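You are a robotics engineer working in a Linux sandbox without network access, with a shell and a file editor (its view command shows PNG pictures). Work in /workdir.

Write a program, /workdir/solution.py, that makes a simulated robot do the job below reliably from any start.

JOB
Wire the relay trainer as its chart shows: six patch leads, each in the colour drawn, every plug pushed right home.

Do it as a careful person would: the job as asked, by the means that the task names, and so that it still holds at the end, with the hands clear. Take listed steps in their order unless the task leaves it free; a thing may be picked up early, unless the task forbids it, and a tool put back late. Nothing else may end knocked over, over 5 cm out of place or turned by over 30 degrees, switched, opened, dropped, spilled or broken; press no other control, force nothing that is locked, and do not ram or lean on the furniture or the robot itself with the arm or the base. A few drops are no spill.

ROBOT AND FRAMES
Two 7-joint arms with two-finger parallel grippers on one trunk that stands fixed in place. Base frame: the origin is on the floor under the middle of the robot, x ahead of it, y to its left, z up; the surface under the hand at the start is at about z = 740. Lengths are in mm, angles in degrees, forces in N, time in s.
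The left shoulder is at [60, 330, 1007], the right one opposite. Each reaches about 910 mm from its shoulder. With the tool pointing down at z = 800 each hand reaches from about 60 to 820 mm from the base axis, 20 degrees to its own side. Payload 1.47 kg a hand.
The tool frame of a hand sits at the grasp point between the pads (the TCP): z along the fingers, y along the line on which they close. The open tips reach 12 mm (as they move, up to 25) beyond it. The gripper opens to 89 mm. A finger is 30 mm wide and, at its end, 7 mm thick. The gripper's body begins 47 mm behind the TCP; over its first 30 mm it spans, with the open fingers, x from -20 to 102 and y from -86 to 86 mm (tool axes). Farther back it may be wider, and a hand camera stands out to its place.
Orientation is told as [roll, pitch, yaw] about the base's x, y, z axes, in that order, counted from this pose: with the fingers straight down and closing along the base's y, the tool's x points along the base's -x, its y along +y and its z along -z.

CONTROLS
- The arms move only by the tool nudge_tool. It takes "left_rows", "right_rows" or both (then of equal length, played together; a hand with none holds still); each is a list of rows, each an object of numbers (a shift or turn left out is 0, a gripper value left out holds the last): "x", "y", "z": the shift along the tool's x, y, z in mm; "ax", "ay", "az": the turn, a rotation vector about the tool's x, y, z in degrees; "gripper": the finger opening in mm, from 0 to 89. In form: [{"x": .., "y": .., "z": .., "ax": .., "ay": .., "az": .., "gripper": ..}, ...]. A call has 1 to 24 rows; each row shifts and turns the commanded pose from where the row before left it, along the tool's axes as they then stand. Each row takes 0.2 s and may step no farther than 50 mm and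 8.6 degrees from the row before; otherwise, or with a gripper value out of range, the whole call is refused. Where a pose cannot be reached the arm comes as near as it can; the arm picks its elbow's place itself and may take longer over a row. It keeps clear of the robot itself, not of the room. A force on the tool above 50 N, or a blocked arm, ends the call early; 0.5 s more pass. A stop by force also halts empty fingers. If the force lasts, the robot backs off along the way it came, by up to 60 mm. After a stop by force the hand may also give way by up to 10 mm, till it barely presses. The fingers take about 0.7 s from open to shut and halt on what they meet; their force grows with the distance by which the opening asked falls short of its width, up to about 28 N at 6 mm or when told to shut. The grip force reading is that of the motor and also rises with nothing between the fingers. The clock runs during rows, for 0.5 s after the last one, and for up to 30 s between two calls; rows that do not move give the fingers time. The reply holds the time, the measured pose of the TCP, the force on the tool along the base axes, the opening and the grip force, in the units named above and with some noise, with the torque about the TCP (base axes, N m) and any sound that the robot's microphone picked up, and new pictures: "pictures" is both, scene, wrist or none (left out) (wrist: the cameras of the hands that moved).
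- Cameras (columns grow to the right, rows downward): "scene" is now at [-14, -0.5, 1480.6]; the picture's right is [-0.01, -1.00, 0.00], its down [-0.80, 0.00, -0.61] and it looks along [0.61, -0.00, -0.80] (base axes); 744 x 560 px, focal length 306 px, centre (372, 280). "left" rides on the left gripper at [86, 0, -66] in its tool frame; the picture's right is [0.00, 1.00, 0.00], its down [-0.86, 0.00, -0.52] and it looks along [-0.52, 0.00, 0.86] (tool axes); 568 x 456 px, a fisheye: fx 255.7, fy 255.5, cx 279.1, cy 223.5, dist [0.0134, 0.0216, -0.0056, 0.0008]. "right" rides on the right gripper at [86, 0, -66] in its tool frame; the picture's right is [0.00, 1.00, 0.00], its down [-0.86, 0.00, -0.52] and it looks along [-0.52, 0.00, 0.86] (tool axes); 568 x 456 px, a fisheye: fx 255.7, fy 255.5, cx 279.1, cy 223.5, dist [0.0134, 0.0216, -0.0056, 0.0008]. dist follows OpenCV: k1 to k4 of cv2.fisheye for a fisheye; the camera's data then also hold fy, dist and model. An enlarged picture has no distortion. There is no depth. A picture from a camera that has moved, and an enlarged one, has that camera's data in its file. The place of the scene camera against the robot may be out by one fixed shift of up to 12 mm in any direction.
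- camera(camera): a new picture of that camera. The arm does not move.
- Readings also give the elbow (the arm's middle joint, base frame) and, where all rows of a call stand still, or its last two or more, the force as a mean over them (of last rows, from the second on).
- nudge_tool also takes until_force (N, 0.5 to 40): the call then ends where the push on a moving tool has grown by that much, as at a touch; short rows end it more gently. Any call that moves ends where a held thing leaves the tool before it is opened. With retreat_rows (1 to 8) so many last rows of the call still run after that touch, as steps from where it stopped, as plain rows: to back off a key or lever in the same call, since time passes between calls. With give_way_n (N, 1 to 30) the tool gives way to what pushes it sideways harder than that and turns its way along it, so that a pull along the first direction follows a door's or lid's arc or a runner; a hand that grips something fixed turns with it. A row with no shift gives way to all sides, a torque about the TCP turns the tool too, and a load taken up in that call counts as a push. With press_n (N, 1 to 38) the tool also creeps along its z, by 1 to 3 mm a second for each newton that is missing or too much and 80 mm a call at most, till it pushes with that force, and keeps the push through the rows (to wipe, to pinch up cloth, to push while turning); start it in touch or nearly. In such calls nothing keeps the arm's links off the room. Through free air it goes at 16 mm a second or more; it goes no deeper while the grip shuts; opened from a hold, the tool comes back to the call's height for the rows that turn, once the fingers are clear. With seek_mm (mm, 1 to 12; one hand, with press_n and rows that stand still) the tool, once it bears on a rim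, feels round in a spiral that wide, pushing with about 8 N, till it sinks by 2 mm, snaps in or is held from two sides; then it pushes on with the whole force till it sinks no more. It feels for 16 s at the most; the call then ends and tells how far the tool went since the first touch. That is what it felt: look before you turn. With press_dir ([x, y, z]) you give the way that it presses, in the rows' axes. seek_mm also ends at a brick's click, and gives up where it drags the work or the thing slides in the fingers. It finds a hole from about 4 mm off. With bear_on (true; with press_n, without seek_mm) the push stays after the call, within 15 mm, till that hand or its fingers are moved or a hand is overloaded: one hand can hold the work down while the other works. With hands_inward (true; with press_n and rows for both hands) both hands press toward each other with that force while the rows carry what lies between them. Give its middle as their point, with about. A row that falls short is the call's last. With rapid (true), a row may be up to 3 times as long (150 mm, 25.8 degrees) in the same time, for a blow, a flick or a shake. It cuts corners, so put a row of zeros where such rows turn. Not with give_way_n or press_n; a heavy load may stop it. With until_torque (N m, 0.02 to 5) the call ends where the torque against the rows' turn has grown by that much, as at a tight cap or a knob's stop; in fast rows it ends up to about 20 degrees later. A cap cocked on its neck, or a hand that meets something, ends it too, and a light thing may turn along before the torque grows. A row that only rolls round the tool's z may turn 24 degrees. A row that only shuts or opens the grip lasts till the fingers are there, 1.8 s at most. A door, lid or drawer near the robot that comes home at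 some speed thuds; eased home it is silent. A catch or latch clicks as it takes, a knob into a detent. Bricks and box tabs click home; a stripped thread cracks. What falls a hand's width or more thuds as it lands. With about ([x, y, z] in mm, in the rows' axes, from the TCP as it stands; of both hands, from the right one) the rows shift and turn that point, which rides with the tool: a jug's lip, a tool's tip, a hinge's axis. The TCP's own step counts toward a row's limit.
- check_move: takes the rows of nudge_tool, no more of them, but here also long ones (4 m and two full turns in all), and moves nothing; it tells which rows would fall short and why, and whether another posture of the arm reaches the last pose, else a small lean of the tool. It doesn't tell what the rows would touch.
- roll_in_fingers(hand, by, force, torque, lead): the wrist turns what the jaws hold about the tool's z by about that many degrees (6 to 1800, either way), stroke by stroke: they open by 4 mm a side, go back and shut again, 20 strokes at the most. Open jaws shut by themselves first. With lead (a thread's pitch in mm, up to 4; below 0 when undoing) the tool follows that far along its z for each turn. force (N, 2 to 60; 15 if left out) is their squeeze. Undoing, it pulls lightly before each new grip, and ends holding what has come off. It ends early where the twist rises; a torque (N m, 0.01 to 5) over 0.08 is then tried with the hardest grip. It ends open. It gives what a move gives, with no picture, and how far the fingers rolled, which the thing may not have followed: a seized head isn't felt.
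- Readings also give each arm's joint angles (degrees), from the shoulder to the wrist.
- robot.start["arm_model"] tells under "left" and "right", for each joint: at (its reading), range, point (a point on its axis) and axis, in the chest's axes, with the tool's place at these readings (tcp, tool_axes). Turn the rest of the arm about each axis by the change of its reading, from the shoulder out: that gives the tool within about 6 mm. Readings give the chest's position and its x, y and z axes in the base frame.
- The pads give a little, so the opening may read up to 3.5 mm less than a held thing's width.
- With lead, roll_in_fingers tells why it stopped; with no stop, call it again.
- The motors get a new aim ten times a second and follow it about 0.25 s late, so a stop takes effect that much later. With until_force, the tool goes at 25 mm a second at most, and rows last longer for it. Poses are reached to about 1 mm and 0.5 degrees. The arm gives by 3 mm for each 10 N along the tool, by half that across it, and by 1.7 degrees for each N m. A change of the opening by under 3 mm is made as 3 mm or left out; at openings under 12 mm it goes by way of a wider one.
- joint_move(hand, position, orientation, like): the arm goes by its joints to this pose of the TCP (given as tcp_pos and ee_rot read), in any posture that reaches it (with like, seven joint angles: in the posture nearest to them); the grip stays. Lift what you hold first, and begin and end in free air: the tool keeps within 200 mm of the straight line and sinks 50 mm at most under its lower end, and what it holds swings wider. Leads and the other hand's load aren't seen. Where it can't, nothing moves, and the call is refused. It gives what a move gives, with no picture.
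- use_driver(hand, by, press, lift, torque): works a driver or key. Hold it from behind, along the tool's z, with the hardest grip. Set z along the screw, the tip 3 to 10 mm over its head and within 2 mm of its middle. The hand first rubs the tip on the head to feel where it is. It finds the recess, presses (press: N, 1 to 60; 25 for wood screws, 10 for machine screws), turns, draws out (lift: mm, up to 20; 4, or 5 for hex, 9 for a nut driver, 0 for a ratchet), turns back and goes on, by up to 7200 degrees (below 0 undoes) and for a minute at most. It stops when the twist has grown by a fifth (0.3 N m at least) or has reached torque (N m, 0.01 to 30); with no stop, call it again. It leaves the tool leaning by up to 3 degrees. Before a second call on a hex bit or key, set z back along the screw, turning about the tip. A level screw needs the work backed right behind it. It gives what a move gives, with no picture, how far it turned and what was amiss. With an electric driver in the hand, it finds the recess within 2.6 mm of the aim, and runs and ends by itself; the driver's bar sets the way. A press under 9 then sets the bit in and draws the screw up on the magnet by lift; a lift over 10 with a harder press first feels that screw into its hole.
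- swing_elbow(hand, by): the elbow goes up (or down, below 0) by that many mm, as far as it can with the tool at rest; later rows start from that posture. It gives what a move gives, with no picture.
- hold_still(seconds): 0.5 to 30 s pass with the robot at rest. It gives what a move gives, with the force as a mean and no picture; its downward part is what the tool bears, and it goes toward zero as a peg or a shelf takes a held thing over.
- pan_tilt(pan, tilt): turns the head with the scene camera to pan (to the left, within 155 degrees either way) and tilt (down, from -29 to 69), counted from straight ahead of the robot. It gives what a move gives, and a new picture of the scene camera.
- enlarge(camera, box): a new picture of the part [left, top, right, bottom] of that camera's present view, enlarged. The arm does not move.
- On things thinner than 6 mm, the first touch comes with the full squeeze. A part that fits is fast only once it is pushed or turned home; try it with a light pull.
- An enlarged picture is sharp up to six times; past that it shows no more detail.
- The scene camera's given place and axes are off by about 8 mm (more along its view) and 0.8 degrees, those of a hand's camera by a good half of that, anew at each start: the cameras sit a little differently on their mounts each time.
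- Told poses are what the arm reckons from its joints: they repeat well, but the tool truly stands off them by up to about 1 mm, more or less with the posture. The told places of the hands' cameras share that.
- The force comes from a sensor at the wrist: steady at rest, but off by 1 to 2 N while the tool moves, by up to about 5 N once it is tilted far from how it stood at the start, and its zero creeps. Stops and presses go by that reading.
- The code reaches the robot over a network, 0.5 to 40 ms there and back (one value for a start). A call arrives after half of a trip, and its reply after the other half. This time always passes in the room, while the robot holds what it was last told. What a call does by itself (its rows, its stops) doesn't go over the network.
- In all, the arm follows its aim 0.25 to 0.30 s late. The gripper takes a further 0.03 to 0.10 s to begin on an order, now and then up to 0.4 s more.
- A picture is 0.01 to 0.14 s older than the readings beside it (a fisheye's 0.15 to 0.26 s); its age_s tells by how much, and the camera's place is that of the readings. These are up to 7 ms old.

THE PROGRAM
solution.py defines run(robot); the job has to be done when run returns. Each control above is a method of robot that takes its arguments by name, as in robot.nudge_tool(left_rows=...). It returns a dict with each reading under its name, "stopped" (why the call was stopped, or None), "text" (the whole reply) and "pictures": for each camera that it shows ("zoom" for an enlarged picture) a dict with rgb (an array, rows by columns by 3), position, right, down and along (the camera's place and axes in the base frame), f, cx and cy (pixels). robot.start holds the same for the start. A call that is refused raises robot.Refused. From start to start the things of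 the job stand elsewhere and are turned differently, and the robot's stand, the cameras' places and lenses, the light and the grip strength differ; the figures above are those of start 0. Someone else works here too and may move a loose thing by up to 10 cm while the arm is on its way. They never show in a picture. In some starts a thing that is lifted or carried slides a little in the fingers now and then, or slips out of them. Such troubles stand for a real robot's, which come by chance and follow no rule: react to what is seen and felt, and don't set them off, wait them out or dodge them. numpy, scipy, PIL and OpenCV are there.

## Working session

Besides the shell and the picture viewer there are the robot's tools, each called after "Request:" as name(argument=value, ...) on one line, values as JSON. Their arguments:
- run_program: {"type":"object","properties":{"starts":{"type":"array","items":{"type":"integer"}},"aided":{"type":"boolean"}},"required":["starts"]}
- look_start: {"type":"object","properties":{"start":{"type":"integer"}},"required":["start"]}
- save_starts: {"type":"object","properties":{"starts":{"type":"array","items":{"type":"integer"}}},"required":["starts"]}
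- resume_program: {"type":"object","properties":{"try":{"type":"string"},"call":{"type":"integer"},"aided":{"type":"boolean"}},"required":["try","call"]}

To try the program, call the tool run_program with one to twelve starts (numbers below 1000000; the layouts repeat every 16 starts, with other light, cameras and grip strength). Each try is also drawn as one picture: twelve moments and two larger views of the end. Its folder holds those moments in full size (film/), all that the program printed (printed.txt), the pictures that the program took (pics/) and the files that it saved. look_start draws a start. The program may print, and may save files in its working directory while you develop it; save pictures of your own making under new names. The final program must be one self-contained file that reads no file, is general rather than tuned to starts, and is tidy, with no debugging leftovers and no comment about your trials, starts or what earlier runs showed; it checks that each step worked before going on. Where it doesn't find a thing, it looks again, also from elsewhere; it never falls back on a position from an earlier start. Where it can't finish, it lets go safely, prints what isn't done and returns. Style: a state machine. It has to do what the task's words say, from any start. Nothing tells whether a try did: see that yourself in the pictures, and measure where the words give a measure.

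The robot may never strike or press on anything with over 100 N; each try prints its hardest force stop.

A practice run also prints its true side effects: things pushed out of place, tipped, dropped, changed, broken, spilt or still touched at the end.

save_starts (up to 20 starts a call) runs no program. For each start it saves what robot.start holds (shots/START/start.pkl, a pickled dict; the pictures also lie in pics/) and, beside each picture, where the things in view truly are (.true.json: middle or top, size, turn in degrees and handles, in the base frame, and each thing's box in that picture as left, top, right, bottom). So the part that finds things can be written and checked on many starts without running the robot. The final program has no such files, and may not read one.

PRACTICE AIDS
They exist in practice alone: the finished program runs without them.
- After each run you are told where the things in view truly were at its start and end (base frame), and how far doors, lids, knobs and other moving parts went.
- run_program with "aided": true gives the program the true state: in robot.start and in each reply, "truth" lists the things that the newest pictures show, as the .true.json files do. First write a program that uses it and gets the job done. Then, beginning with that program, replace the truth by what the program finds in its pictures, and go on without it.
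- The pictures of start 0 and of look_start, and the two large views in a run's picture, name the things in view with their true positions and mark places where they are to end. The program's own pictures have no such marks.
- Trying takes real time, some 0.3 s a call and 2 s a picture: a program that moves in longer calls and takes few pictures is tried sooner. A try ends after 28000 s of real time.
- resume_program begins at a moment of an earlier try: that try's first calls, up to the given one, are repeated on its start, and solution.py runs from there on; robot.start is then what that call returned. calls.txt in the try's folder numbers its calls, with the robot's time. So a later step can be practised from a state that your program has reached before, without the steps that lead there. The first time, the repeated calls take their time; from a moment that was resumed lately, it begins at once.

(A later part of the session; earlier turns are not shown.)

```bash
cd /workdir/dev; cat src/0_head* src/1_view* src/2_plugs*
```

```text
"""Wire the relay trainer as its chart shows.

The job is a state machine (class Job). It finds the trainer, reads the chart and then, plug by
plug, finds, picks, carries, starts and seats, checking each step before it goes on.
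Lengths are in mm, angles in degrees, forces in N.
"""
import itertools
from dataclasses import dataclass
from functools import cached_property

import cv2
import numpy as np
from scipy.optimize import least_squares
from scipy.sparse import coo_matrix
from scipy.sparse.csgraph import dijkstra
from scipy.spatial.transform import Rotation

# The trainer, in its own frame: origin amid the panel at the height of the socket collars,
# x towards its back, y to its left.
SOCKETS = {
    "+1": (-8.9, 150.7), "+2": (-8.9, 105.7), "S3": (-8.9, 45.6), "A1": (-8.9, -11.4),
    "11": (-8.9, -55.2), "X1": (-8.9, -151.3),
    "-1": (-70.9, 150.7), "-2": (-70.9, 105.7), "S4": (-70.9, 45.6), "A2": (-70.9, -11.4),
    "12": (-70.9, -55.2), "14": (-70.9, -99.3), "X2": (-70.9, -151.3),
}
SOCKETS = {name: np.array([x, y, 0.0]) for name, (x, y) in SOCKETS.items()}
COLLAR_RADIUS = 9.3
PANEL_LEVEL = -1.3
PANEL_COLOUR = np.array([1.0, 1.0, 1.1])
COLLAR_FLOOR = -0.8
TABLE_LEVEL = -46.3
TRAINER_BLOCKS = [  # x from, x to, y from, y to, top
    (-110, 110, -180, 180, PANEL_LEVEL),
    (43, 104, 90, 174, 33),      # supply
    (58, 92, 29, 63, 22),        # button
    (58, 94, -94, -16, 66),      # relay
    (58, 92, -168, -134, 22),    # lamp
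]
NOMINAL_TABLE = 740.0
NEAREST_PLACE = 370.0  # no plug is laid down nearer to the robot
CHART_SCALE = 1.08
CHART_TILT = 22.0
SYMBOL_RADIUS = 12.5
LEAD_COUNT = 6

# A plug, by the distance from the tip of its pin.
PIN_END, BODY_MIDDLE, SHOULDER, TAIL = 16.0, 31.5, 47.5, 59.0
PINCHED_AT = 38.0
BODY_RADIUS = 6.5
PROFILE = np.array([  # distance, radius
    (-0.01, 0), (0, 1.2), (1.5, 2), (16.2, 2), (16.21, 5.45), (18.5, 6.5), (45.1, 6.5), (48.1, 4.1),
    (48.11, 3.3), (59, 2.85), (59.01, 1.75), (75, 1.75), (75.01, 0)])
PART_ENDS = [16.205, 48.105, 59.005]       # between pin, body, sleeve and cord
PART_COLOURED = np.array([0, 1, 0, 1, 0])  # these four, and the background
CORD_SPAN = 310.0   # how far apart the two tails of a lead may be held,
SLACK_SPAN = 245.0  # and how far before one drags the other
HANG_HEIGHT = 445.0  # of the tool over the table, for a lead to hang free,
HANG_AHEAD = 50.0    # and how far to the camera's side it then hangs
COLOURS = ("red", "yellow", "blue")

# In the tool's frame: the camera, and the place on the fingers' lower edge that pushes a plug home.
HAND_CAMERA = np.array([86.0, 0, -66])
FINGER_EDGE = np.array([-15.0, 0, 16])
# For the left hand, over the panel: the tool's place, the camera's side and the pitch.
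CALIBRATION_POSES = [((-50, 110, 135), -90, 0), ((-130, 120, 140), 0, 0), ((-130, 0, 150), 0, 0),
                     ((-20, 60, 130), 180, 0), ((-70, 20, 95), -25, 65), ((-110, 130, 95), -15, 65)]
# Where the pin feels for a bore: along the fingers and across them.
PECKS = [(0, 0), (-2.6, 0), (2.6, 0), (-1.3, 2.3), (1.3, -2.3), (1.3, 2.3), (-1.3, -2.3), (-5, 0), (5, 0)]

UP = np.array([0.0, 0.0, 1.0])
TOOL_DOWN = np.diag([-1.0, 1.0, -1.0])


# ---------------------------------------------------------------- geometry

def unit(v):
    return v / np.maximum(np.linalg.norm(v, axis=-1, keepdims=True), 1e-9)


def distance(a, b):
    return np.linalg.norm(np.subtract(a, b), axis=-1)


def turn(rotvec):
    return Rotation.from_rotvec(rotvec, degrees=True).as_matrix()


def turn_of(matrix):
    return Rotation.from_matrix(matrix).as_rotvec(degrees=True)


def direction(azimuth, elevation=0.0):
    a, e = np.radians(azimuth), np.radians(elevation)
    return np.array([np.cos(a) * np.cos(e), np.sin(a) * np.cos(e), np.sin(e)])


def azimuth_of(v):
    return np.degrees(np.arctan2(v[1], v[0]))


def elevation_of(v):
    return np.degrees(np.arctan2(v[2], np.hypot(v[0], v[1])))


def tool_axes(camera_side, pitch):
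    """Tool axes with the camera on that side (an azimuth) and the fingers raised towards it by
    `pitch` from straight down; below 0 the hand leans over the camera's side."""
    return turn(UP * (camera_side - 180)) @ TOOL_DOWN @ turn([0, pitch, 0])


def lattice(*ticks):
    """All combinations of these values, one to a row."""
    return np.stack(np.meshgrid(*ticks, indexing="ij"), -1).reshape(-1, len(ticks))


def grid(xs, ys):
    """Points (x, y, 0) with x along the rows and y along the columns."""
    x, y = np.meshgrid(xs, ys, indexing="ij")
    return np.stack([x, y, np.zeros_like(x)], -1).astype(float)


@dataclass
class Frame:
    origin: np.ndarray
    axes: np.ndarray

    def out(self, points):
        return np.asarray(points, float) @ self.axes.T + self.origin

    def into(self, points):
        return (np.asarray(points, float) - self.origin) @ self.axes

    def shifted(self, by):
        return Frame(self.origin + by, self.axes)

    @property
    def yaw(self):
        return azimuth_of(self.axes[:, 1]) - 90


@dataclass
class Rod:
    """Where a plug is: the tip of its pin and the way that the pin points."""
    tip: np.ndarray
    axis: np.ndarray

    @staticmethod
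    def around(middle, axis):
        return Rod(middle + BODY_MIDDLE * axis, axis)

    def at(self, along):
        return self.tip - np.multiply.outer(along, self.axis)

    @property
    def middle(self):
        return self.at(BODY_MIDDLE)

    def flipped(self):
        return Rod.around(self.middle, -self.axis)

    def out(self, frame):
        return Rod(frame.out(self.tip), frame.axes @ self.axis)

    def into(self, frame):
        return Rod(frame.into(self.tip), self.axis @ frame.axes)

    def rings(self, profile, count=24):
        """Points on circles round the axis, given as (distance from the tip, radius)."""
        side = unit(np.cross(self.axis, np.eye(3)[np.argmin(np.abs(self.axis))]))
        angles = np.linspace(0, 2 * np.pi, count, endpoint=False)[:, None]
        circle = np.cos(angles) * side + np.sin(angles) * np.cross(self.axis, side)
        return np.concatenate([self.at(along) + radius * circle for along, radius in profile])


# ---------------------------------------------------------------- pictures

class View:
    """A picture with its camera. `mount` holds the axes of what carries the camera, `error` the
    camera's true shift and turn against its told place, in these axes, and `gains` what takes out
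    its colour cast."""

    def __init__(self, picture, mount, error, gains):
        self.picture, self.mount, self.gains = picture, mount, gains
        u, _, vt = np.linalg.svd(np.array([picture[k] for k in ("right", "down", "along")]).T)
        self.frame = Frame(np.array(picture["position"]) + mount @ error[:3],
                           turn(mount @ error[3:]) @ u @ vt)
        self.focal = np.array([picture["f"], picture.get("fy", picture["f"])])
        self.centre = np.array([picture["cx"], picture["cy"]])
        self.fisheye = picture["dist"] if picture.get("model") == "fisheye" else None

    @cached_property
    def rgb(self):
        return np.clip(self.picture["rgb"] * self.gains + 0.5, 0, 255).astype(np.uint8)

    def corrected(self, error):
        return View(self.picture, self.mount, error, self.gains)

    def project(self, points):
        q = self.frame.into(points)
        if self.fisheye is None:
            return q[..., :2] / np.maximum(q[..., 2:], 1e-3) * self.focal + self.centre
        off_axis = np.hypot(q[..., 0], q[..., 1]) + 1e-9
        angle = np.arctan2(off_axis, q[..., 2])
        bent = angle * np.polyval([*self.fisheye[::-1], 1.0], np.minimum(angle, 1.4) ** 2)
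        return q[..., :2] * (bent / off_axis)[..., None] * self.focal + self.centre

    def shows(self, points, border=2):
        pixels = self.project(points)
        inside = np.all((pixels >= border) & (pixels < np.array(self.rgb.shape[1::-1]) - border), -1)
        if self.fisheye is not None:
            inside &= distance(pixels, self.centre) < 1.08 * self.focal[0] - border
        return inside

    def pixels_per_mm(self, point):
        return self.focal[0] / distance(point, self.frame.origin)

    def sample(self, points, image=None):
        """The picture, or an image of its size, at a two-dimensional array of points."""
        pixels = np.clip(self.project(points), -1e4, 1e4).astype(np.float32)
        return cv2.remap(self.rgb if image is None else image, pixels[..., 0], pixels[..., 1],
                         cv2.INTER_LINEAR)

    def box_round(self, points, least=45):
        """A box for enlarging, of the picture's proportions, that holds these points."""
        pixels = self.project(points).reshape(-1, 2)
        size = np.array(self.rgb.shape[1::-1])
        shape = size / size[0] if self.fisheye is None else np.ones(2)
        half = shape * max(least, np.max(np.ptp(pixels, axis=0) / 2 / shape))
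        half = np.minimum(half, size / 2 - 1)
        middle = np.clip((pixels.min(0) + pixels.max(0)) / 2, half, size - half)
        return [int(v) for v in (*(middle - half), *(middle + half))]


def lightness(rgb):
    """High on white and grey, low on black and on any strong colour."""
    return rgb.min(-1).astype(np.float32)


def tint(rgb, colour):
    """How strongly each pixel has that colour: about 0 on grey and 0.7 on a lead."""
    r, g, b = np.moveaxis(rgb.astype(np.float32), -1, 0)
    if colour == "red":
        excess = r - np.maximum(g, b) - np.maximum(g - b, 0)
    elif colour == "yellow":
        excess = np.minimum(np.minimum(r, g) - b, 2.5 * g - 1.2 * r - b)
    else:
        excess = np.minimum(b - r, 2.5 * (b - g))
    return np.maximum(excess, 0) / (np.maximum(np.maximum(r, g), b) + 15)


def disc(diameter):
    size = max(1, int(round(diameter))) | 1
    return cv2.getStructuringElement(cv2.MORPH_ELLIPSE, (size, size))


def best_match(image, template):
    """Score of the template's best place, and its offset (row, column) from the image's middle."""
    scores = cv2.matchTemplate(image, template, cv2.TM_CCOEFF_NORMED)
    peak = np.array(np.unravel_index(np.argmax(scores), scores.shape))
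    offset = peak - (np.array(scores.shape) - 1) / 2
    if np.any(peak == 0) or np.any(peak == np.array(scores.shape) - 1):
        return 0.0, offset
    top = scores[tuple(peak)]
    for axis, step in enumerate(np.eye(2, dtype=int)):
        before, after = scores[tuple(peak - step)], scores[tuple(peak + step)]
        offset[axis] += (before - after) / min(2 * (before + after - 2 * top), -1e-6)
    return float(top), offset


def span(half, step):
    return np.arange(-round(half / step), round(half / step) + 1) * step


# ---------------------------------------------------------------- the panel

def draw_collars(points, centres):
    gap = np.min([distance(points, centre) for centre in centres], axis=0)
    return np.clip(gap - COLLAR_RADIUS + 0.5, 0, 1).astype(np.float32)


def find_socket_field(view, frames, reach):
    """Of these planes, the one on which the view best shows the pattern of the sockets, within
    `reach` (x, y) of its origin. Gives the score and the frame, shifted onto the pattern."""
    step, middle = 2.0, np.array([-40.0, 0.0, 0.0])
    template = draw_collars(grid(span(46, step), span(166, step)) + middle, SOCKETS.values())
    points = grid(span(46 + reach[0], step), span(166 + reach[1], step)) + middle
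    light = cv2.GaussianBlur(np.log(lightness(view.rgb) + 30), (0, 0), 0.8)
    found = []
    for frame in frames:
        flat = view.sample(frame.out(points), light)
        flat = flat - cv2.morphologyEx(flat, cv2.MORPH_CLOSE, np.ones((15, 15)))
        score, offset = best_match(flat, template)
        found.append((score, Frame(frame.out([*offset * step, 0]), frame.axes)))
    return max(found, key=lambda item: item[0])


def find_collars(view, frame, leeway):
    """Where the view shows the sockets' collars, as points in the frame's plane. Those that match
    worse than the best by more than `leeway` are left out."""
    step = 0.5
    template = draw_collars(grid(span(13, step), span(13, step)), [np.zeros(3)])
    window = grid(span(23, step), span(23, step))
    light = lightness(view.rgb)
    found = {}
    for name in SOCKETS:
        score, offset = best_match(view.sample(frame.out(window + SOCKETS[name]), light), template)
        point = frame.out(SOCKETS[name] + [*offset * step, 0])
        if view.shows(point, border=15):
            found[name] = (score, point)
    least = max([0.8] + [score for score, _ in found.values()]) - leeway
    return {name: point for name, (score, point) in found.items() if score > least}


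def fit_panel(views, panel, error, move_panel):
    """Fit the error of the views' camera, and the panel's place with it, to the collars seen. Each view
    may be a little off on its own. Gives the error, the panel, and the views that fit well, each with
    the panel as it shows it."""
    sightings = []
    for view in views:
        view = view.corrected(error)
        _, seen = find_socket_field(
            view, [Frame(panel.origin, turn(UP * a) @ panel.axes) for a in (-3, 0, 3)], (40, 40))
        collars = find_collars(view, seen, leeway=0.08)
        if len(collars) >= 4:
            sightings.append((view, [SOCKETS[name] for name in collars], view.project(list(collars.values()))))

    def unpack(x):
        frame = Frame(panel.origin + x[6:9], turn(UP * x[9]) @ panel.axes)
        return frame, [(view.corrected(x[:6]), frame.shifted(shift))
                       for (view, _, _), shift in zip(sightings, x[10:].reshape(-1, 3))]

    def misfits(x):
        return [(view.project(frame.out(places)) - pixels).ravel() / view.pixels_per_mm(panel.origin)
                for (view, frame), (_, places, pixels) in zip(unpack(x)[1], sightings)]

    weights = np.repeat([0.06, 1, 0.001 if move_panel else 100, 0.5], [3, 3, 4, 3 * len(sightings)])
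    fit = least_squares(lambda x: np.concatenate([*misfits(x), x * weights]),
                        np.r_[error, np.zeros(len(weights) - 6)], loss="soft_l1", f_scale=0.3).x
    frame, pairs = unpack(fit)
    return fit[:6], frame, [pair for pair, misfit in zip(pairs, misfits(fit)) if np.median(np.abs(misfit)) < 0.8]


def colour_gains(sightings):
    """The gains under which these views, each given with its panel, show that in its true colour."""
    face = grid(span(100, 4), span(170, 4))
    pixels = np.concatenate([view.sample(panel.out(face), view.picture["rgb"])[view.shows(panel.out(face))]
                             for view, panel in sightings]).astype(float)
    low, high = np.percentile(pixels.sum(1), [45, 75])
    gains = PANEL_COLOUR / np.median(pixels[(pixels.sum(1) >= low) & (pixels.sum(1) <= high)], axis=0)
    return gains / gains[1]


class PanelMap:
    """A flat picture of the bare panel, by which it is found again among plugs and cords."""
    STEP = 0.5
    MARKS = [place + [shift, 0, 0] for place in SOCKETS.values() for shift in (0, -21)] + [
        np.array([25.0, y, 0]) for y in (145, 108, 45, -55, -151)]
< truncated lines 358-417 >
...to a grid of points 1 mm apart."""
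    flat = bridged_tint(view, colour, lambda image: view.sample(points, image) * usable, 1)
    thick = cv2.morphologyEx(cv2.morphologyEx(flat, cv2.MORPH_CLOSE, disc(3)), cv2.MORPH_OPEN, disc(9))
    count, labels = cv2.connectedComponents((thick > 0.25).astype(np.uint8))
    rods = []
    for label in range(1, count):
        blob = labels == label
        blob &= thick > 0.55 * thick[blob].max()
        if 170 < blob.sum() < 2000:
            cloud = points[blob]
            axis = np.linalg.svd(cloud[:, :2] - cloud[:, :2].mean(0), full_matrices=False)[2][0]
            rod = Rod.around(np.median(cloud, axis=0), np.r_[axis, 0])
            rods.append(rod if tail_evidence(view, colour, rod) > 0 else rod.flipped())
    return rods


def body_outline(view, colour, rod):
    """How far the picture's plug body near the rod extends in each direction, in pixels, or None."""
    scale = view.pixels_per_mm(rod.middle)
    middle = view.project(rod.middle)
    if not view.shows(rod.middle, border=12 * scale):
        return None
    magnify = 4 / scale  # the cut-out has four pixels to the millimetre
    shift = np.c_[magnify * np.eye(2), 140 - magnify * middle]
    strength = bridged_tint(view, colour, lambda image: cv2.warpAffine(image, shift, (281, 281)), 4)
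    strength = cv2.GaussianBlur(strength, (0, 0), 1.0)
    level = np.percentile(strength[116:165, 116:165], 85)
    if level < 0.25:
        return None
    mask = cv2.morphologyEx((strength > 0.52 * level).astype(np.uint8), cv2.MORPH_CLOSE, disc(15))
    count, labels, _, centres = cv2.connectedComponentsWithStats(
        cv2.morphologyEx(mask, cv2.MORPH_OPEN, disc(25)))
    if count < 2:
        return None
    body = (labels == 1 + np.argmin(distance(centres[1:], [140, 140]))).astype(np.uint8)
    pixels = np.argwhere(cv2.dilate(body, disc(7)) & mask)[:, ::-1]
    return (((pixels - 140) / magnify + middle) @ OUTWARDS.T).max(0)


def fit_plug(sightings, guess, trust_height):
    """The rod whose body best fits the outlines, given with their views, and the misfit in mm."""
    def unpack(x):
        return Rod.around(x[:3], direction(x[3], x[4]))

    def misfits(x):
        rings = unpack(x).rings(PROFILE[4:8])
        return np.concatenate([
            ((view.project(rings) @ OUTWARDS.T).max(0) - outline) / view.pixels_per_mm(x[:3]) + x[5]
            for view, outline in sightings])

    start = np.r_[guess.middle, azimuth_of(guess.axis), elevation_of(guess.axis), 0]
    weights = np.array([0, 0, 10, 0, 3, 3] if trust_height else [0, 0, 0.01, 0, 0.02, 3])
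    fit = least_squares(lambda x: np.r_[misfits(x), (x - start) * weights], start,
                        loss="soft_l1", f_scale=0.5, x_scale=[1, 1, 1, 4, 4, 1], max_nfev=40)
    return unpack(fit.x), np.sqrt(np.mean(misfits(fit.x) ** 2))


def plug_edges(rod, eye, held):
    """Points where the eye sees an edge of the plug, the directions across these edges, and whether
    the lead's colour lies on that side (1), on the other (-1) or need not lie on either (0).
    The pads hide the flanks of a held plug, and its front end mirrors the panel."""
    near = unit(np.cross(rod.axis, np.cross(eye - rod.middle, rod.axis)))
    side = np.cross(rod.axis, near)
    angles = np.radians(np.arange(0, 360, 12))[:, None]
    circle = np.cos(angles) * near + np.sin(angles) * side
    rings = PROFILE[[1, 3, 4, 5, 6, 7, 8, 9, 10]]
    lengths = np.r_[3:16:2, 20:45:2.5, 49.5:59:1.5]
    flank = np.interp(lengths, *PROFILE.T)[:, None] * side
    points = np.concatenate([rod.at(along) + radius * circle for along, radius in rings]
                            + [rod.at(lengths) + flank, rod.at(lengths) - flank])
    tangents = np.concatenate([np.cross(rod.axis, circle)] * len(rings) + [[rod.axis] * 2 * len(lengths)])
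    rays = unit(points - eye)
    normals = unit(np.cross(rays, tangents))

    def part_seen(through):
        samples = through[:, None] + np.arange(-35, 35, 0.2)[:, None] * rays[:, None] - rod.tip
        along = -samples @ rod.axis
        inside = np.sum(samples ** 2, -1) - along ** 2 < np.interp(along, *PROFILE.T) ** 2
        first = along[np.arange(len(through)), inside.argmax(1)]
        return np.where(inside.any(1), np.searchsorted(PART_ENDS, first), len(PART_ENDS) + 1)

    ahead, behind = part_seen(points + 0.15 * normals), part_seen(points - 0.15 * normals)
    edge, signs = ahead != behind, PART_COLOURED[ahead] - PART_COLOURED[behind]
    if held:
        edge &= np.abs((points - rod.tip) @ side) < 4.8
        signs *= (points - rod.middle) @ rod.axis < 0
    return points[edge], normals[edge], signs[edge]


def lead_contrast(view, colour, blur):
    """An image that is high on the lead's colour and low on white."""
    return cv2.GaussianBlur(tint(view.rgb, colour) - lightness(view.rgb) / 255, (0, 0), blur)


def edge_strength(view, image, points, normals, signs, width):
    step = view.sample(points + width * normals, image) - view.sample(points - width * normals, image)
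    return np.where(signs == 0, np.abs(step), signs * step)


def trace_plug(view, colour, rod, expected, stiffness, held=False):
    """Move the rod onto the plug's edges. The matrix `stiffness` acts on how far its middle and its
    axis are from the expected ones. Gives the rod and the share of its edges that were found."""
    image = lead_contrast(view, colour, 0.8)
    width = max(0.25, 0.8 / view.pixels_per_mm(rod.middle))
    for reach in 2.5, 1.8, 1.2, 0.8, 0.8:
        points, normals, signs = plug_edges(rod, view.frame.origin, held)
        offsets = span(reach, 0.1)
        strength = edge_strength(view, image, points[:, None] + offsets[:, None] * normals[:, None],
                                 normals[:, None], signs[:, None], width)
        best = np.argmax(strength * (1 - 0.3 * (offsets / reach) ** 2), axis=1)
        clear = np.clip(strength.max(1) / 0.2, 0, 1) * (best > 0) * (best < len(offsets) - 1) * view.shows(points)
        rows = np.c_[normals, normals * ((points - rod.middle) @ rod.axis)[:, None]]
        drift = np.r_[rod.middle - expected.middle, rod.axis - expected.axis]
        change = np.zeros(6)
        for _ in range(6):
            trust = clear / np.hypot(1, (rows @ change - offsets[best]) / (0.25 * reach)) ** 1.5
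            change = np.linalg.lstsq(np.vstack([rows * trust[:, None], stiffness, np.r_[0, 0, 0, 1e3 * rod.axis]]),
                                     np.r_[offsets[best] * trust, -stiffness @ drift, 0], rcond=None)[0]
        rod = Rod.around(rod.middle + change[:3], unit(rod.axis + change[3:]))
    return rod, np.mean((clear > 0.25) & (np.abs(rows @ change - offsets[best]) < 0.4))


def likely_plugs(views, colour, guesses, held=False):
    """Guesses are a rod, moves to try with it and a penalty for each. Gives each rod after the move
    with which it best fits the edges in the views, the best rod first."""
    images = [lead_contrast(view, colour, max(0.3 * view.pixels_per_mm(guesses[0][0].middle), 0.6)) for view in views]
    found = []
    for rod, moves, penalties in guesses:
        score = -penalties
        for view, image in zip(views, images):
            points, normals, signs = plug_edges(rod, view.frame.origin, held)
            width = max(0.45, 0.9 / view.pixels_per_mm(rod.middle))
            strength = edge_strength(view, image, points + moves[:, None], normals, signs, width)
            score = score + np.clip(strength, -0.1, 0.3).mean(1)
        found.append((score.max(), Rod(rod.tip + moves[score.argmax()], rod.axis)))
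    return [rod for _, rod in sorted(found, key=lambda item: -item[0])]


def coloured_share(view, colour, rod):
    """The share of the rod's body that shows the colour, where no other lead is in the way."""
    across = unit(np.cross(rod.axis, rod.middle - view.frame.origin))
    pixels = view.sample(rod.at(np.arange(21.0, 44, 2))[:, None] + np.outer(span(4.5, 1.5), across))
    own, anyone = tint(pixels, colour), np.max([tint(pixels, name) for name in COLOURS], axis=0)
    return np.sum(own > 0.25) / max(np.sum((own > 0.25) | (anyone < 0.25)), 0.5 * own.size)


def pick_out_plugs(view, colour, rough):
    """The one or two plugs whose edges show round a rough place, where they touch or are covered."""
    moves = lattice(span(18, 1.5), span(18, 1.5), [0])
    guesses = [(Rod.around(rough.middle, direction(azimuth)), moves, 0) for azimuth in range(0, 360, 12)]
    rods = []
    for _ in range(2):
        rod = likely_plugs([view], colour, guesses)[0]
        rod, share = trace_plug(view, colour, rod, rod, LYING_FLAT)
        if share > 0.5:
            rods.append(rod)
        body = rod.at(np.arange(20.0, 45, 4))
        guesses = [(guess, moves, 1.0 * (distance((guess.middle + moves)[:, None], body).min(1) < 11))
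                   for guess, *_ in guesses]
    return rods


def make_out_plugs(view, colour, rough):
    """The plugs, taken to lie flat, that the view shows at a rough place."""
    outline = body_outline(view, colour, rough)
    if outline is None:
        return []
    rod, misfit = fit_plug([(view, outline)], rough, trust_height=True)
    rods = [max(rod, rod.flipped(), key=lambda rod: tail_evidence(view, colour, rod))]
    if misfit > 1.5 or tail_evidence(view, colour, rods[0]) < 0.3:
        rods = pick_out_plugs(view, colour, rough) or rods
    return [rod for rod in rods if coloured_share(view, colour, rod) > 0.0 and tail_evidence(view, colour, rod) > 0.0]


def measure_lying_plug(far, close, colour, rough):
    """The plug's place from two views, and the share of its edges that were found. It may lie flat,
    or rest on its front end with the tail lifted by the cord, or lean on something."""
    moves = lattice(span(12, 1.0), span(12, 1.0), [0])
    guesses = []
    for swing, dip in lattice(span(12, 4.0), range(0, 31, 6)):
        axis = direction(azimuth_of(rough.axis) + swing, -dip)
        lowest = Rod.around(np.zeros(3), axis).rings(PROFILE[1:7])[:, 2].min()
        guesses.append((Rod.around(rough.middle - (BODY_RADIUS + lowest) * UP, axis), moves, 0.0003 * dip))
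    starts = [likely_plugs([far, close], colour, guesses)[0],
              likely_plugs([close], colour, [guess for guess in guesses if guess[2] == 0])[0]]
    resting = [trace_plug(close, colour, start, start, LYING_FLAT) for start in starts]
    sightings = [(view, body_outline(view, colour, rough)) for view in (far, close)]
    if all(outline is not None for _, outline in sightings):
        starts.append(fit_plug(sightings, rough, trust_height=False)[0])
    free = [trace_plug(close, colour, start, start, np.diag([0.05] * 3 + [1] * 3)) for start in starts]
    rod, share = max([(rod, share + 0.08) for rod, share in resting] + free, key=lambda fit: fit[1])
    return Rod(rod.tip + np.clip(rough.middle[2] - rod.middle[2], 0, 4) * UP, rod.axis), share


def measure_held_plug(view, colour, tool, expected):
    """How the plug sits between the fingers, in the tool's frame, and the share of its edges found.
    It may have turned about the pinch and slid, more readily along itself than across."""
    expected, closing = expected.out(tool), tool.axes[:, 1]
    shifts = lattice(span(16, 0.8), span(8, 0.8), span(4, 1.0))
    guesses = []
    for pitch in span(42, 3.0):
        axis = turn(closing * pitch) @ expected.axis
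        guesses.append((Rod(expected.at(PINCHED_AT) + PINCHED_AT * axis, axis),
                        shifts @ [axis, np.cross(axis, closing), closing],
                        np.abs(shifts) @ [0.0006, 0.002, 0] + 0.0003 * abs(pitch)))
    fits = []
    for rod in likely_plugs([view], colour, guesses, held=True)[:3]:
        across = np.cross(rod.axis, closing)
        stiffness = np.array([np.r_[0.4 * across, 0.4 * (BODY_MIDDLE - PINCHED_AT) * across],
                              np.r_[0.05 * rod.axis, 0, 0, 0], np.r_[0, 0, 0, across], np.r_[0, 0, 0, 30 * closing]])
        fits.append(trace_plug(view, colour, rod, expected, stiffness, held=True))
    rod, share = max(fits, key=lambda fit: fit[1])
    return rod.into(tool), share


def measure_standing_plug(view, colour, seated):
    """How far the plug in a socket stands proud, the share of its edges that were found, and the
    share of its body that shows its colour."""
    moves = lattice([0], span(1.5, 0.5), np.arange(-3, 12, 0.5))
    guess = likely_plugs([view], colour, [(seated, moves, 0)])[0]
    rod, share = trace_plug(view, colour, guess, guess, np.diag([30, 0.3, 0.03, 300, 300, 0]))
    body = seated.rings([(along, 4) for along in range(30, 45, 2)])
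    return (rod.tip - seated.tip)[2], share, np.mean(tint(view.sample(body[None]), colour) > 0.2)


def trace_cord(views, colour, rod, step=5.0, count=30):
    """Follow the cord from the rod's tail, along the smooth curve that the views agree on best.
    Gives points a step apart, and for each the number of views that show the cord there."""
    images = [cv2.GaussianBlur(np.minimum(tint(view.rgb, colour), 0.5), (0, 0), 1.0) for view in views]

    def seen_at(points):
        return np.array([view.sample(points, image) for view, image in zip(views, images)])

    bends = lattice(*[span(0.3, 0.15)] * 3)
    paths = (rod.at(TAIL + 3) + lattice(span(9, 1.5), span(9, 1.5), np.arange(-4, 26, 1.5)))[:, None]
    headings, scores = np.tile(-rod.axis, (len(paths), 1)), seen_at(paths).sum(0)[:, 0]
    for _ in range(count):
        cells = np.rint(np.c_[paths[:, -1], 5 * headings])[np.argsort(-scores)]
        keep = np.argsort(-scores)[np.sort(np.unique(cells, axis=0, return_index=True)[1])[:300]]
        ways = unit(headings[keep, None] + bends)
        points = paths[keep, -1:] + step * ways
        scores = (scores[keep, None] + seen_at(points).sum(0)
                  - 1.5 * distance(ways, headings[keep, None]) ** 2).ravel()
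        paths = np.concatenate([np.repeat(paths[keep], len(bends), axis=0), points.reshape(-1, 1, 3)], 1)
        headings = ways.reshape(-1, 3)
    path = paths[np.argmax(scores)]
    return path, (seen_at(path[None])[:, 0] > 0.22).sum(0)


def cord_distances(view, points, usable, colour, rods):
    """For each pair of rods, a cost of getting from tail to tail that is low along a cord."""
    flat = (view.sample(points, tint(view.rgb, colour)) * usable)
    flat = cv2.dilate(flat, disc(3))[::3, ::3]
    places = points[::3, ::3].reshape(-1, 3)
    toll = np.interp(flat, [0.08, 0.25], [30, 1]).ravel()
    index = np.arange(toll.size).reshape(flat.shape)
    a = np.concatenate([index[1:].ravel(), index[:, 1:].ravel()])
    b = np.concatenate([index[:-1].ravel(), index[:, :-1].ravel()])
    graph = coo_matrix((toll[a] + toll[b], (a, b)), shape=(toll.size,) * 2)
    tails = [np.argmin(distance(places, rod.at(TAIL + 4))) for rod in rods]
    for rod in rods:
        body = distance(places, rod.at(25.0)) < 22
        graph.data[body[a] | body[b]] = 60
    return dijkstra(graph.tocsr(), directed=False, indices=tails)[:, tails]
```

```bash
cd /workdir/dev; ps aux | grep -E "python|e33" | head; cat /tmp/bash_jobs.1000/accbd49cdcc5/stdout; cat /tmp/bash_jobs.1000/accbd49cdcc5/stderr | tail -5; cat /tmp/bash_jobs.1000/accbd49cdcc5/rc; cat e33.py; sed -n 180,216p src/1_view.py; sed -n 1,30p src/2_plugs.py
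```

```text
agent     7689  0.0  0.0   4320  2664 ?        S    18:01   0:00 grep -E python|e33
2018 lib.py
true near
   619
   col [0.58 0.81 0.97 1.   1.   1.   1.  ]
   ev [0.02 0.33 0.44 0.72 0.97 1.12 1.24]
   share [0.36 0.47 0.54 0.76 0.87 0.91 0.98]
   d [0.04 0.24 0.5  1.4  3.58 5.92 7.89]
   dt [0.11 0.11 0.12 0.15 0.2  1.53 5.3 ]
true far
   539
   col [0.55 0.71 1.   1.   1.   1.   1.  ]
   ev [0.07 0.36 0.51 0.77 1.01 1.11 1.24]
   share [0.24 0.51 0.66 0.77 0.85 0.9  0.93]
   d [0.03 0.21 0.49 1.5  3.34 6.16 7.63]
   dt [0.12 0.12 0.15 0.25 1.44 1.68 5.4 ]
off
   27
   col [0.04 0.13 0.27 0.9  1.   1.   1.  ]
   ev [0.01 0.02 0.11 0.33 0.8  0.94 0.99]
   share [0.29 0.3  0.34 0.5  0.77 0.8  0.81]
   d [ 8.13  8.22  8.74 12.99 21.52 23.88 24.43]
   dt [0.14 0.15 0.25 1.43 2.1  3.48 4.28]
false
   84
   col [0.04 0.25 0.33 0.56 1.   1.   1.  ]
   ev [0.   0.   0.02 0.2  0.53 0.71 0.81]
   share [0.04 0.14 0.24 0.38 0.57 0.62 0.65]
   d [ 25.56  27.9   32.77  78.85 198.06 271.02 299.19]
   dt [0.12 0.12 0.53 1.48 3.76 5.26 5.26]

real	11m13.237s
user	15m21.941s
sys	0m8.754s
0
from fake import *
import multiprocessing as mp
def work(r):
    out=[]
    for s in snaps(r):
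        if s.state not in('find_plug','reach_plug','search_plug','pinch_cord','find_leads') or s.call=='camera' and s.args['camera']=='scene': continue
        n=int(os.path.basename(s.f)[1:].split('_')[0])
        if r=='020_start25' and (975<n<1000 or 345<n<440 or 765<n<900): continue
        b=s.bench; v=s.view
        mid=s.P.rod.middle if s.tool else b.panel.origin; reach=(260,260) if s.tool else (330,560)
        for c in COLOURS:
            T=[np.array(t['centre']) for t in s.T if t['name']==c+' plug']
            t0=time.time(); rods=b.sight_plugs(v,c,mid,reach); dt=time.time()-t0
            for rod in rods:
                _,sh=trace_plug(v,c,rod,rod,LYING_FLAT)
                d=min([distance(t[:2],rod.at(29.5)[:2]) for t in T]+[999])
                if len(s.T)>=16 and c=='blue' and d>15: continue
                out.append((r,n,c,rod,coloured_share(v,c,rod),tail_evidence(v,c,rod),sh,d,dt,s.P is not None and distance(rod.middle,s.P.rod.middle)<70))
    return out
if __name__=='__main__':
    with mp.Pool(2) as p: R=sum(p.map(work,RUNS,1),[])
    pickle.dump(R,open('/tmp/det.pkl','wb'))
    A=np.array([x[4:] for x in R],float)
    for name,m in ('true near',(A[:,3]<8)&(A[:,5]>0)),('true far',(A[:,3]<8)&(A[:,5]==0)),('off',(A[:,3]>=8)&(A[:,3]<25)),('false',A[:,3]>=25):
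        print(name,m.sum(),*[f'{k} {np.percentile(A[m,i],[0,2,10,50,90,98,100])}' for i,k in enumerate(('col','ev','share','d','dt'))],sep='\n   ')
class PanelMap:
    """A flat picture of the bare panel, by which it is found again among plugs and cords."""
    STEP = 0.5
    MARKS = [place + [shift, 0, 0] for place in SOCKETS.values() for shift in (0, -21)] + [
        np.array([25.0, y, 0]) for y in (145, 108, 45, -55, -151)]

    def __init__(self, sightings):
        face = grid(span(110, self.STEP), span(180, self.STEP)) + PANEL_LEVEL * UP
        layers = [np.where(view.shows(panel.out(face)), lightness(view.sample(panel.out(face))), np.nan)
                  for view, panel in sightings]
        layers = np.array([layer / np.nanpercentile(layer, 70) for layer in layers])
        self.image = np.ma.median(np.ma.masked_invalid(layers), axis=0).filled(1).astype(np.float32)

    def locate(self, view, panel, reach):
        """The panel's frame as the view shows it, within `reach` of the given one, or None."""
        thin = 1 if reach < 20 else 2
        step = self.STEP * thin
        light = lightness(view.rgb)
        window = grid(span(12 + reach, step), span(18 + reach, step)) + PANEL_LEVEL * UP
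        known, seen = [], []
        for mark in self.MARKS:
            row, column = (mark[:2] + [110, 180]) / self.STEP
            patch = cv2.getRectSubPix(self.image, (73, 49), (column, row))[::thin, ::thin]
            score, offset = best_match(view.sample(panel.out(window + mark), light), patch)
            if score > 0.72:
                known.append(mark[:2])
                seen.append(mark[:2] + offset * step)
        if len(known) < 3:
            return None
        move, agree = cv2.estimateAffinePartial2D(np.array(known), np.array(seen),
                                                  ransacReprojThreshold=2.0 * thin)
        if move is None or agree.sum() < 2 + thin or abs(np.hypot(*move[:, 0]) - 1) > 0.03:
            return None
        known, seen = (np.array(points)[agree.ravel() > 0].mean(0) for points in (known, seen))
        axes = turn(UP * azimuth_of(move[:, 0]))
        return Frame(panel.out(np.r_[seen, 0] - axes @ np.r_[known, 0]), panel.axes @ axes)


# ---------------------------------------------------------------- loose plugs

OUTWARDS = np.array([direction(a)[:2] for a in range(0, 360, 15)])
LYING_FLAT = np.diag([0.03, 0.03, 2, 1, 1, 60])  # a stiffness for trace_plug


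def tail_evidence(view, colour, rod):
    """Above 0 where the view shows the white sleeve and the cord at the rod's tail, not its tip."""
    def evidence(rod):
        across = unit(np.cross(rod.axis, rod.middle - view.frame.origin))
        sleeve = rod.at(np.arange(51.0, 57))[:, None] + np.outer(span(2, 1), across)
        cord = rod.at(np.arange(64.0, 71))[:, None] + np.outer(span(4, 1), across)
        return (lightness(view.sample(sleeve)).mean() / 255
                + tint(view.sample(cord), colour).max(1).mean())
    return evidence(rod) - evidence(rod.flipped())


def bridged_tint(view, colour, resample, per_mm):
    """The colour's tint in a resampled picture, carried on under the cords of other leads."""
    own = resample(tint(view.rgb, colour))
    other = np.max([resample(tint(view.rgb, name)) for name in COLOURS if name != colour], axis=0) > 0.22
    crossed = cv2.dilate(other.astype(np.uint8), disc(3 * per_mm)) > 0
    return np.where(crossed, cv2.morphologyEx(own, cv2.MORPH_CLOSE, disc(11 * per_mm)), own)


def spot_plugs(view, colour, points, usable):
    """Rough places of the plugs of a colour, from the picture laid onto a grid of points 1 mm apart."""
    flat = bridged_tint(view, colour, lambda image: view.sample(points, image) * usable, 1)
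    thick = cv2.morphologyEx(cv2.morphologyEx(flat, cv2.MORPH_CLOSE, disc(3)), cv2.MORPH_OPEN, disc(9))
```

```bash
cd /workdir/dev; cat src/3_chart.py src/4_arm.py src/5_hand.py
```

```text
# ---------------------------------------------------------------- the chart

def chart_planes():
    """Planes in which the chart's face may stand, scaled so that its symbols match the sockets."""
    for x, yaw in itertools.product(range(720, 1100, 20), range(-24, 25, 6)):
        axes = turn(UP * yaw) @ turn([0, CHART_TILT - 90, 0])
        yield Frame(np.array([x, -40.0, 980.0]), axes * CHART_SCALE)


def flatten_chart(view, plane):
    """The chart's socket field as a straight picture with its grid, and the symbols' pixels."""
    symbols = find_collars(view, plane, leeway=0.35)
    if len(symbols) < 10:
        return None
    pixels = view.project(np.array(list(symbols.values())))
    places = np.array([SOCKETS[name][:2] for name in symbols])
    mapping, _ = cv2.findHomography(places, pixels, cv2.RANSAC, 2.5 * view.pixels_per_mm(plane.origin))
    if mapping is None:
        return None
    points = grid(span(70, 1.0) - 50, span(185, 1.0))
    pixels = cv2.perspectiveTransform(points[..., :2], mapping).astype(np.float32)
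    return cv2.remap(view.rgb, pixels[..., 0], pixels[..., 1], cv2.INTER_LINEAR), points


def trace_lines(on_line, points):
    """The cheapest way along the lines between each two symbols that have one, as its cost beyond
    its length and its pixels. Bends cost extra, so a way runs straight on where two lines cross."""
    from_symbol = {name: distance(points, place) for name, place in SOCKETS.items()}
    toll = np.where(on_line, 1.0, 14.0)
    toll[np.min(list(from_symbol.values()), axis=0) < SYMBOL_RADIUS] = 200
    index, toll = np.arange(toll.size).reshape(toll.shape), toll.ravel()
    here = index[1:-1, 1:-1].ravel()
    steps = [(1, 0), (1, 1), (0, 1), (-1, 1), (-1, 0), (-1, -1), (0, -1), (1, -1)]
    edges = []
    for way, step in enumerate(steps):
        there = here + step[0] * index.shape[1] + step[1]
        for bend in (-1, 0, 1):
            edges.append((here * 8 + (way + bend) % 8, there * 8 + way,
                          toll[there] * np.hypot(*step) + 40 * abs(bend)))
    a, b, cost = (np.concatenate(column) for column in zip(*edges))
    graph = coo_matrix((cost, (a, b)), shape=(toll.size * 8,) * 2).tocsr()
    rims = {name: index[on_line & (gap < SYMBOL_RADIUS + 1.5)] for name, gap in from_symbol.items()}
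    rims = {name: (rim[:, None] * 8 + np.arange(8)).ravel() for name, rim in rims.items() if len(rim)}
    ways = {}
    for start, end in itertools.combinations(rims, 2):
        costs, before, _ = dijkstra(graph, indices=rims[start], min_only=True, return_predecessors=True)
        states = [rims[end][np.argmin(costs[rims[end]])]]
        while before[states[-1]] >= 0:
            states.append(before[states[-1]])
        pixels = np.array(states) // 8
        if np.sum(toll[pixels] > 1) <= 18:
            drawn = np.isin(index, pixels).astype(np.uint8)
            ways[start, end] = (costs[states[0]] - len(pixels), cv2.dilate(drawn, disc(9)) > 0)
    return ways


def read_wiring(picture, points):
    """The chart's connections as (colour, socket, socket), or None where they are not clear."""
    off_symbols = np.min([distance(points, place) for place in SOCKETS.values()], 0) > SYMBOL_RADIUS
    wiring = []
    for colour in COLOURS:
        strength = cv2.morphologyEx(tint(picture, colour), cv2.MORPH_TOPHAT, disc(9)) * off_symbols
        on_line = strength > 0.45 * max(np.percentile(strength, 99.6), 0.15)
        ways = trace_lines(on_line, points)
        readings = [(np.inf, np.inf, ())]
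        for count in (1, 2, 3):
            for pairs in itertools.combinations(ways, count):
                if len({name for pair in pairs for name in pair}) == 2 * count:
                    left_over = np.sum(on_line & ~np.any([ways[pair][1] for pair in pairs], axis=0))
                    readings.append((sum(ways[pair][0] for pair in pairs) + 5 * left_over, left_over, pairs))
        _, left_over, pairs = min(readings)
        if left_over > 0.12 * on_line.sum():
            return None
        wiring += [(colour, *pair) for pair in pairs]
    sockets = {name for link in wiring for name in link[1:]}
    return wiring if len(wiring) == LEAD_COUNT and len(sockets) == 2 * LEAD_COUNT else None


# ---------------------------------------------------------------- the arm and what is in its way

def box_points(xs, ys, zs, step):
    """Points on the faces of a box."""
    ticks = [np.linspace(a, b, max(2, int(np.ceil(abs(b - a) / step)) + 1)) for a, b in (xs, ys, zs)]
    points = np.stack(np.meshgrid(*ticks, indexing="ij"), -1)
    on_face = np.ones(points.shape[:3], bool)
    on_face[1:-1, 1:-1, 1:-1] = False
    return points[on_face]


def finger_points(opening):
    """The outline of both fingers in the tool's frame."""
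    half = opening / 2
    finger = np.concatenate([box_points((-15, 15), (half, half + 7), (15, 25), 7.5),
                             box_points((-15, 15), (half, half + 14), (-20, 14), 10)])
    return np.concatenate([finger, finger * [1, -1, 1]])


def hand_points(opening):
    """The outline of the gripper behind its fingers, with the camera, in the tool's frame."""
    half = opening / 2
    link = np.linspace([7, half + 14, -20], [7, half + 52, -45], 6)
    side = np.concatenate([box_points((-13, 13), (half, half + 18), (-47, -25), 11),
                           link, link * [-1, 1, 1]])
    return np.concatenate([side, side * [1, -1, 1],
                           box_points((-22, 31), (-52, 52), (-77, -47), 13),
                           box_points((-37, 37), (-50, 50), (-160, -77), 25),
                           box_points((-57, -33), (-17, 17), (-121, -83), 17),
                           box_points((70, 104), (-18, 18), (-107, -66), 12),
                           box_points((104, 116), (-18, 18), (-100, -80), 12),
                           box_points((-38, 38), (-38, 38), (-290, -160), 40)])


class Relief:
    """A height map of what the arm must keep off."""
    STEP = 2.0
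    CORNER = np.array([0.0, -900.0])

    def __init__(self, level):
        self.heights = np.full((650, 900), level, np.float32)

    def cells(self, points):
        cells = np.rint((points[..., :2] - self.CORNER) / self.STEP).astype(int)
        return np.clip(cells, 0, np.array(self.heights.shape) - 1)

    def add(self, points, top, margin):
        """Raise the map to `top` under the points' convex hull, widened by the margin."""
        angles = np.linspace(0, 360, 12, endpoint=False)
        rim = np.reshape(points, (-1, 1, 3)) + margin * np.array([direction(a) for a in angles])
        cells = self.cells(rim.reshape(-1, 3))
        low, high = cells.min(0), cells.max(0) + 1
        mask = np.zeros(high - low, np.uint8)
        cv2.fillConvexPoly(mask, cv2.convexHull((cells - low)[:, ::-1].astype(np.int32)), 1)
        part = self.heights[low[0]:high[0], low[1]:high[1]]
        part[mask > 0] = np.maximum(part[mask > 0], top)

    def gap(self, points):
        """How high each point is above the map."""
        cells = self.cells(points)
        return points[..., 2] - self.heights[cells[..., 0], cells[..., 1]]


def carried_along(positions, axes, points):
    """Points of the tool's frame at many poses of the tool."""
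    return positions[:, None] + points @ np.swapaxes(axes, 1, 2)


class Arm:
    """The kinematics of one arm, for many sets of joint angles at once."""
    LINK_RADIUS = 52.0

    def __init__(self, start, side):
        model = start["arm_model"][side]
        chest = Frame(np.array(start["chest position"]), np.array(start["chest axes"]).T)
        self.zero, self.limits = np.array(model["at"]), np.array(model["range"]).T
        self.pivots = chest.out(model["point"])
        self.hinges = unit(np.array(model["axis"]) @ chest.axes.T)
        u, _, vt = np.linalg.svd(chest.axes @ np.array(model["tool_axes"]).T)
        self.tool = Frame(chest.out(model["tcp"]), u @ vt)
        self.sign = 1 if side == "left" else -1

    def forward(self, joints):
        """The tool's positions and axes, and the joints' pivots and hinges."""
        joints = np.atleast_2d(joints)
        axes, shift = np.tile(np.eye(3), (len(joints), 1, 1)), np.zeros((len(joints), 3))
        pivots, hinges = [], []
        for pivot, hinge, angles in zip(self.pivots, self.hinges, (joints - self.zero).T):
            pivots.append(axes @ pivot + shift)
            hinges.append(axes @ hinge)
            axes = axes @ turn(angles[:, None] * hinge)
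            shift = pivots[-1] - axes @ pivot
        return (axes @ self.tool.origin + shift, axes @ self.tool.axes,
                np.stack(pivots, 1), np.stack(hinges, 1))

    def pose(self, joints):
        positions, axes, _, _ = self.forward(joints)
        return Frame(positions[0], axes[0])

    def solve(self, positions, axes, seeds, rounds=36):
        """Joint angles for these poses, each from its seed, and whether each pose is reached."""
        joints = np.array(np.atleast_2d(seeds), float)
        low, high = self.limits[0] + 6, self.limits[1] - 6
        low[3] = 36  # short of the stretched elbow
        for count in range(rounds):
            now, now_axes, pivots, hinges = self.forward(joints)
            miss = np.c_[(positions - now) / 250, np.radians(turn_of(axes @ np.swapaxes(now_axes, 1, 2)))]
            columns = np.concatenate([np.cross(hinges, now[:, None] - pivots) / 250, hinges], -1)
            jacobian = np.swapaxes(columns, 1, 2)
            wish = 0.01 * (np.maximum(low + 12 - joints, 0) - np.maximum(joints - high + 12, 0))
            wish[:, 2] -= 0.002 * joints[:, 2]
            wish *= count < rounds - 10
            push = np.linalg.solve(jacobian @ columns + 2e-3 * np.eye(6),
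                                   miss[..., None] - jacobian @ wish[..., None])
            step = (columns @ push)[..., 0] + wish
            step *= np.minimum(1, 0.4 / (np.abs(step).max(1, keepdims=True) + 1e-9))
            joints = np.clip(joints + np.degrees(step), low, high)
        return joints, np.linalg.norm(miss, axis=1) < 1e-3

    def postures(self, poses, present):
        """Joint angles that reach these poses, from several seeds, and the index of each one's pose."""
        wrists = [(60, -130), (60, 0), (60, 130), (-50, 0)]
        index = np.repeat(np.arange(len(poses)), len(wrists) + 1)
        seeds = []
        for pose in poses:
            bearing = -self.sign * azimuth_of(pose.origin - self.pivots[0])
            seeds += [present] + [[bearing, 25, 0, 115, 0, bend, spin] for bend, spin in wrists]
        joints, reached = self.solve(np.array([pose.origin for pose in poses])[index],
                                     np.array([pose.axes for pose in poses])[index], seeds)
        return joints[reached], index[reached]

    def strain(self, joints):
        """A cost that grows near the joints' limits, the stretched elbow and a wound-up wrist."""
        room = np.minimum(joints - self.limits[0], self.limits[1] - joints)
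        return (np.maximum(18 - room, 0).sum(1) / 6 + np.maximum(65 - joints[:, 3], 0) / 10
                + np.abs(joints[:, [2, 4, 6]]) @ [1 / 60, 1 / 90, 1 / 180])

    def link_gap(self, joints, relief):
        """How far the forearm and the wrist stay above the map."""
        pivots = self.forward(joints)[2]
        spine = np.concatenate([np.linspace(pivots[:, 3], pivots[:, 4], 7, axis=1), pivots[:, 6:]], 1)
        skin = [-UP] + [direction(a, -35) for a in range(0, 360, 60)]
        return relief.gap(spine[:, :, None] + self.LINK_RADIUS * np.array(skin)).min((1, 2))

    def route(self, start, goal, allowed, stray, depth=2):
        """Postures to pass by straight moves of the joints, up to the goal, or None. `allowed`
        judges postures; `stray` is how far the tool may leave the straight line."""
        count = int(np.clip(np.abs(goal - start).max() / 3, 8, 40))
        way = np.linspace(start, goal, count)
        positions = self.forward(way)[0]
        line = np.linspace(positions[0], positions[-1], count)
        sinks = positions[:, 2].min() < line[:, 2].min() - 35
        if not sinks and distance(positions, line).max() < stray and allowed(way[1:-1]).all():
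            return [goal]
        if depth == 0:
            return None
        halfway = (start + goal) / 2
        vias = line.mean(0) + np.array([[0, 0, 0], [0, 0, 25], [0, 0, 55], [-60, 0, 30], [0, 0, 100],
                                        [-80, 0, 80], [0, 0, 170]])
        joints, reached = self.solve(vias, self.pose(halfway).axes, [halfway] * len(vias), rounds=20)
        for via in joints[reached & allowed(joints)]:
            first = self.route(start, via, allowed, stray, depth - 1)
            second = first and self.route(via, goal, allowed, stray, depth - 1)
            if second:
                return first + second
        return None


def trip(start, goals):
    """A cost for the way from one posture to others."""
    return np.abs(goals - start).max(-1) / 120


# ---------------------------------------------------------------- one hand of the robot

class Hand:
    """Moves, readings and pictures of one hand."""

    def __init__(self, robot, side):
        self.robot, self.side = robot, side
        self.arm = Arm(robot.start, side)
        self.sign = self.arm.sign
        self.reply = robot.start
        self.error, self.gains = np.zeros(6), np.ones(3)
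        self.parked = False
        self.last_look = None
        self.bias = np.zeros(3)  # where the bores were felt, against where they were seen
        self.sounds = ""

    def move(self, control, **arguments):
        """Call a control that moves this hand; False where it was stopped."""
        self.parked = False
        self.reply = control(**arguments)
        self.sounds += "".join(line for line in self.reply["text"].split("\n") if line.startswith("heard"))
        return not self.reply["stopped"]

    def reading(self, name):
        return np.array(self.reply[f"{self.side}_{name}"], float)

    @property
    def pose(self):
        turned = Rotation.from_euler("xyz", self.reading("ee_rot"), degrees=True).as_matrix()
        return Frame(self.reading("tcp_pos"), turned @ TOOL_DOWN)

    @property
    def joints(self):
        return self.reading("joint angles")

    @property
    def opening(self):
        return float(self.reading("gripper_width"))

    def nudge(self, rows, **options):
        return all(self.move(self.robot.nudge_tool, **{f"{self.side}_rows": rows[first:first + 24]}, **options)
                   for first in range(0, len(rows), 24))

    def glide(self, *targets, step=25.0, opening=None, **options):
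        """Move the tool in straight lines through these poses; False where it was stopped."""
        rows, pose = [], self.pose
        for target in targets:
            shift, spin = target.origin - pose.origin, turn_of(pose.axes.T @ target.axes)
            count = int(np.ceil(max(np.linalg.norm(shift) / step, np.linalg.norm(spin) / 6, 1)))
            for done in range(count):
                values = np.r_[shift @ pose.axes @ turn(spin * done / count), spin] / count
                rows.append(dict(zip(("x", "y", "z", "ax", "ay", "az"), map(float, values))))
            pose = target
        if opening is not None:
            rows[0]["gripper"] = float(opening)
        return self.nudge(rows, **options)

    def shift(self, by, **options):
        return self.glide(self.pose.shifted(by), **options)

    def grip(self, opening, wait=0):
        self.nudge([{"gripper": float(opening)}] + [{}] * wait)

    def press(self, force, rows=6, rock=0.0):
        """Push straight down with this force for so many rows, giving way sideways or else rocking
        to all sides by so many mm."""
        axes = self.pose.axes
        ways = [direction(90 * row) * rock for row in range(rows - 1)]
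        steps = np.diff([np.zeros(3), *ways, np.zeros(3)], axis=0) @ axes
        return self.nudge([dict(zip("xyz", map(float, step))) for step in steps], press_n=force,
                          press_dir=(-UP @ axes).tolist(), **({} if rock else {"give_way_n": 1}))

    def ease(self, route):
        """Go through these postures by rows that start and end gently. False where it was stopped."""
        postures = np.array([self.joints, *route])
        stages = len(route) * (1 - np.cos(np.linspace(0, np.pi, 22)[1:])) / 2
        joints = [np.interp(stages, range(len(postures)), angles) for angles in postures.T]
        return self.glide(*map(self.arm.pose, np.transpose(joints)), step=45)

    def travel(self, route):
        """Go through these postures by the joints, or by rows where that is refused. False where it
        was stopped."""
        for joints in route:
            pose = self.arm.pose(joints)
            angles = Rotation.from_matrix(pose.axes @ TOOL_DOWN).as_euler("xyz", degrees=True)
            try:
                free = self.move(self.robot.joint_move, hand=self.side, position=pose.origin.tolist(),
                                 orientation=angles.tolist(), like=joints.tolist())
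            except self.robot.Refused:
                free = self.glide(*map(self.arm.pose, np.linspace(self.joints, joints, 9)[1:]))
            if not free or distance(self.pose.origin, pose.origin) > 20:
                return False
        return True

    def settle(self):
        self.move(self.robot.hold_still, seconds=0.5)

    def look(self):
        self.settle()
        picture = self.robot.camera(camera=self.side)["pictures"][self.side]
        view = View(picture, self.pose.axes, self.error, self.gains)
        self.last_look = (view, self.pose)
        return view

    def zoom(self, points):
        """An enlarged picture that holds these points."""
        self.settle()
        view, pose = self.last_look
        box = view.box_round(pose.out(self.pose.into(points)))
        picture = self.robot.enlarge(camera=self.side, box=box)["pictures"]["zoom"]
        return View(picture, self.pose.axes, self.error, self.gains)
```

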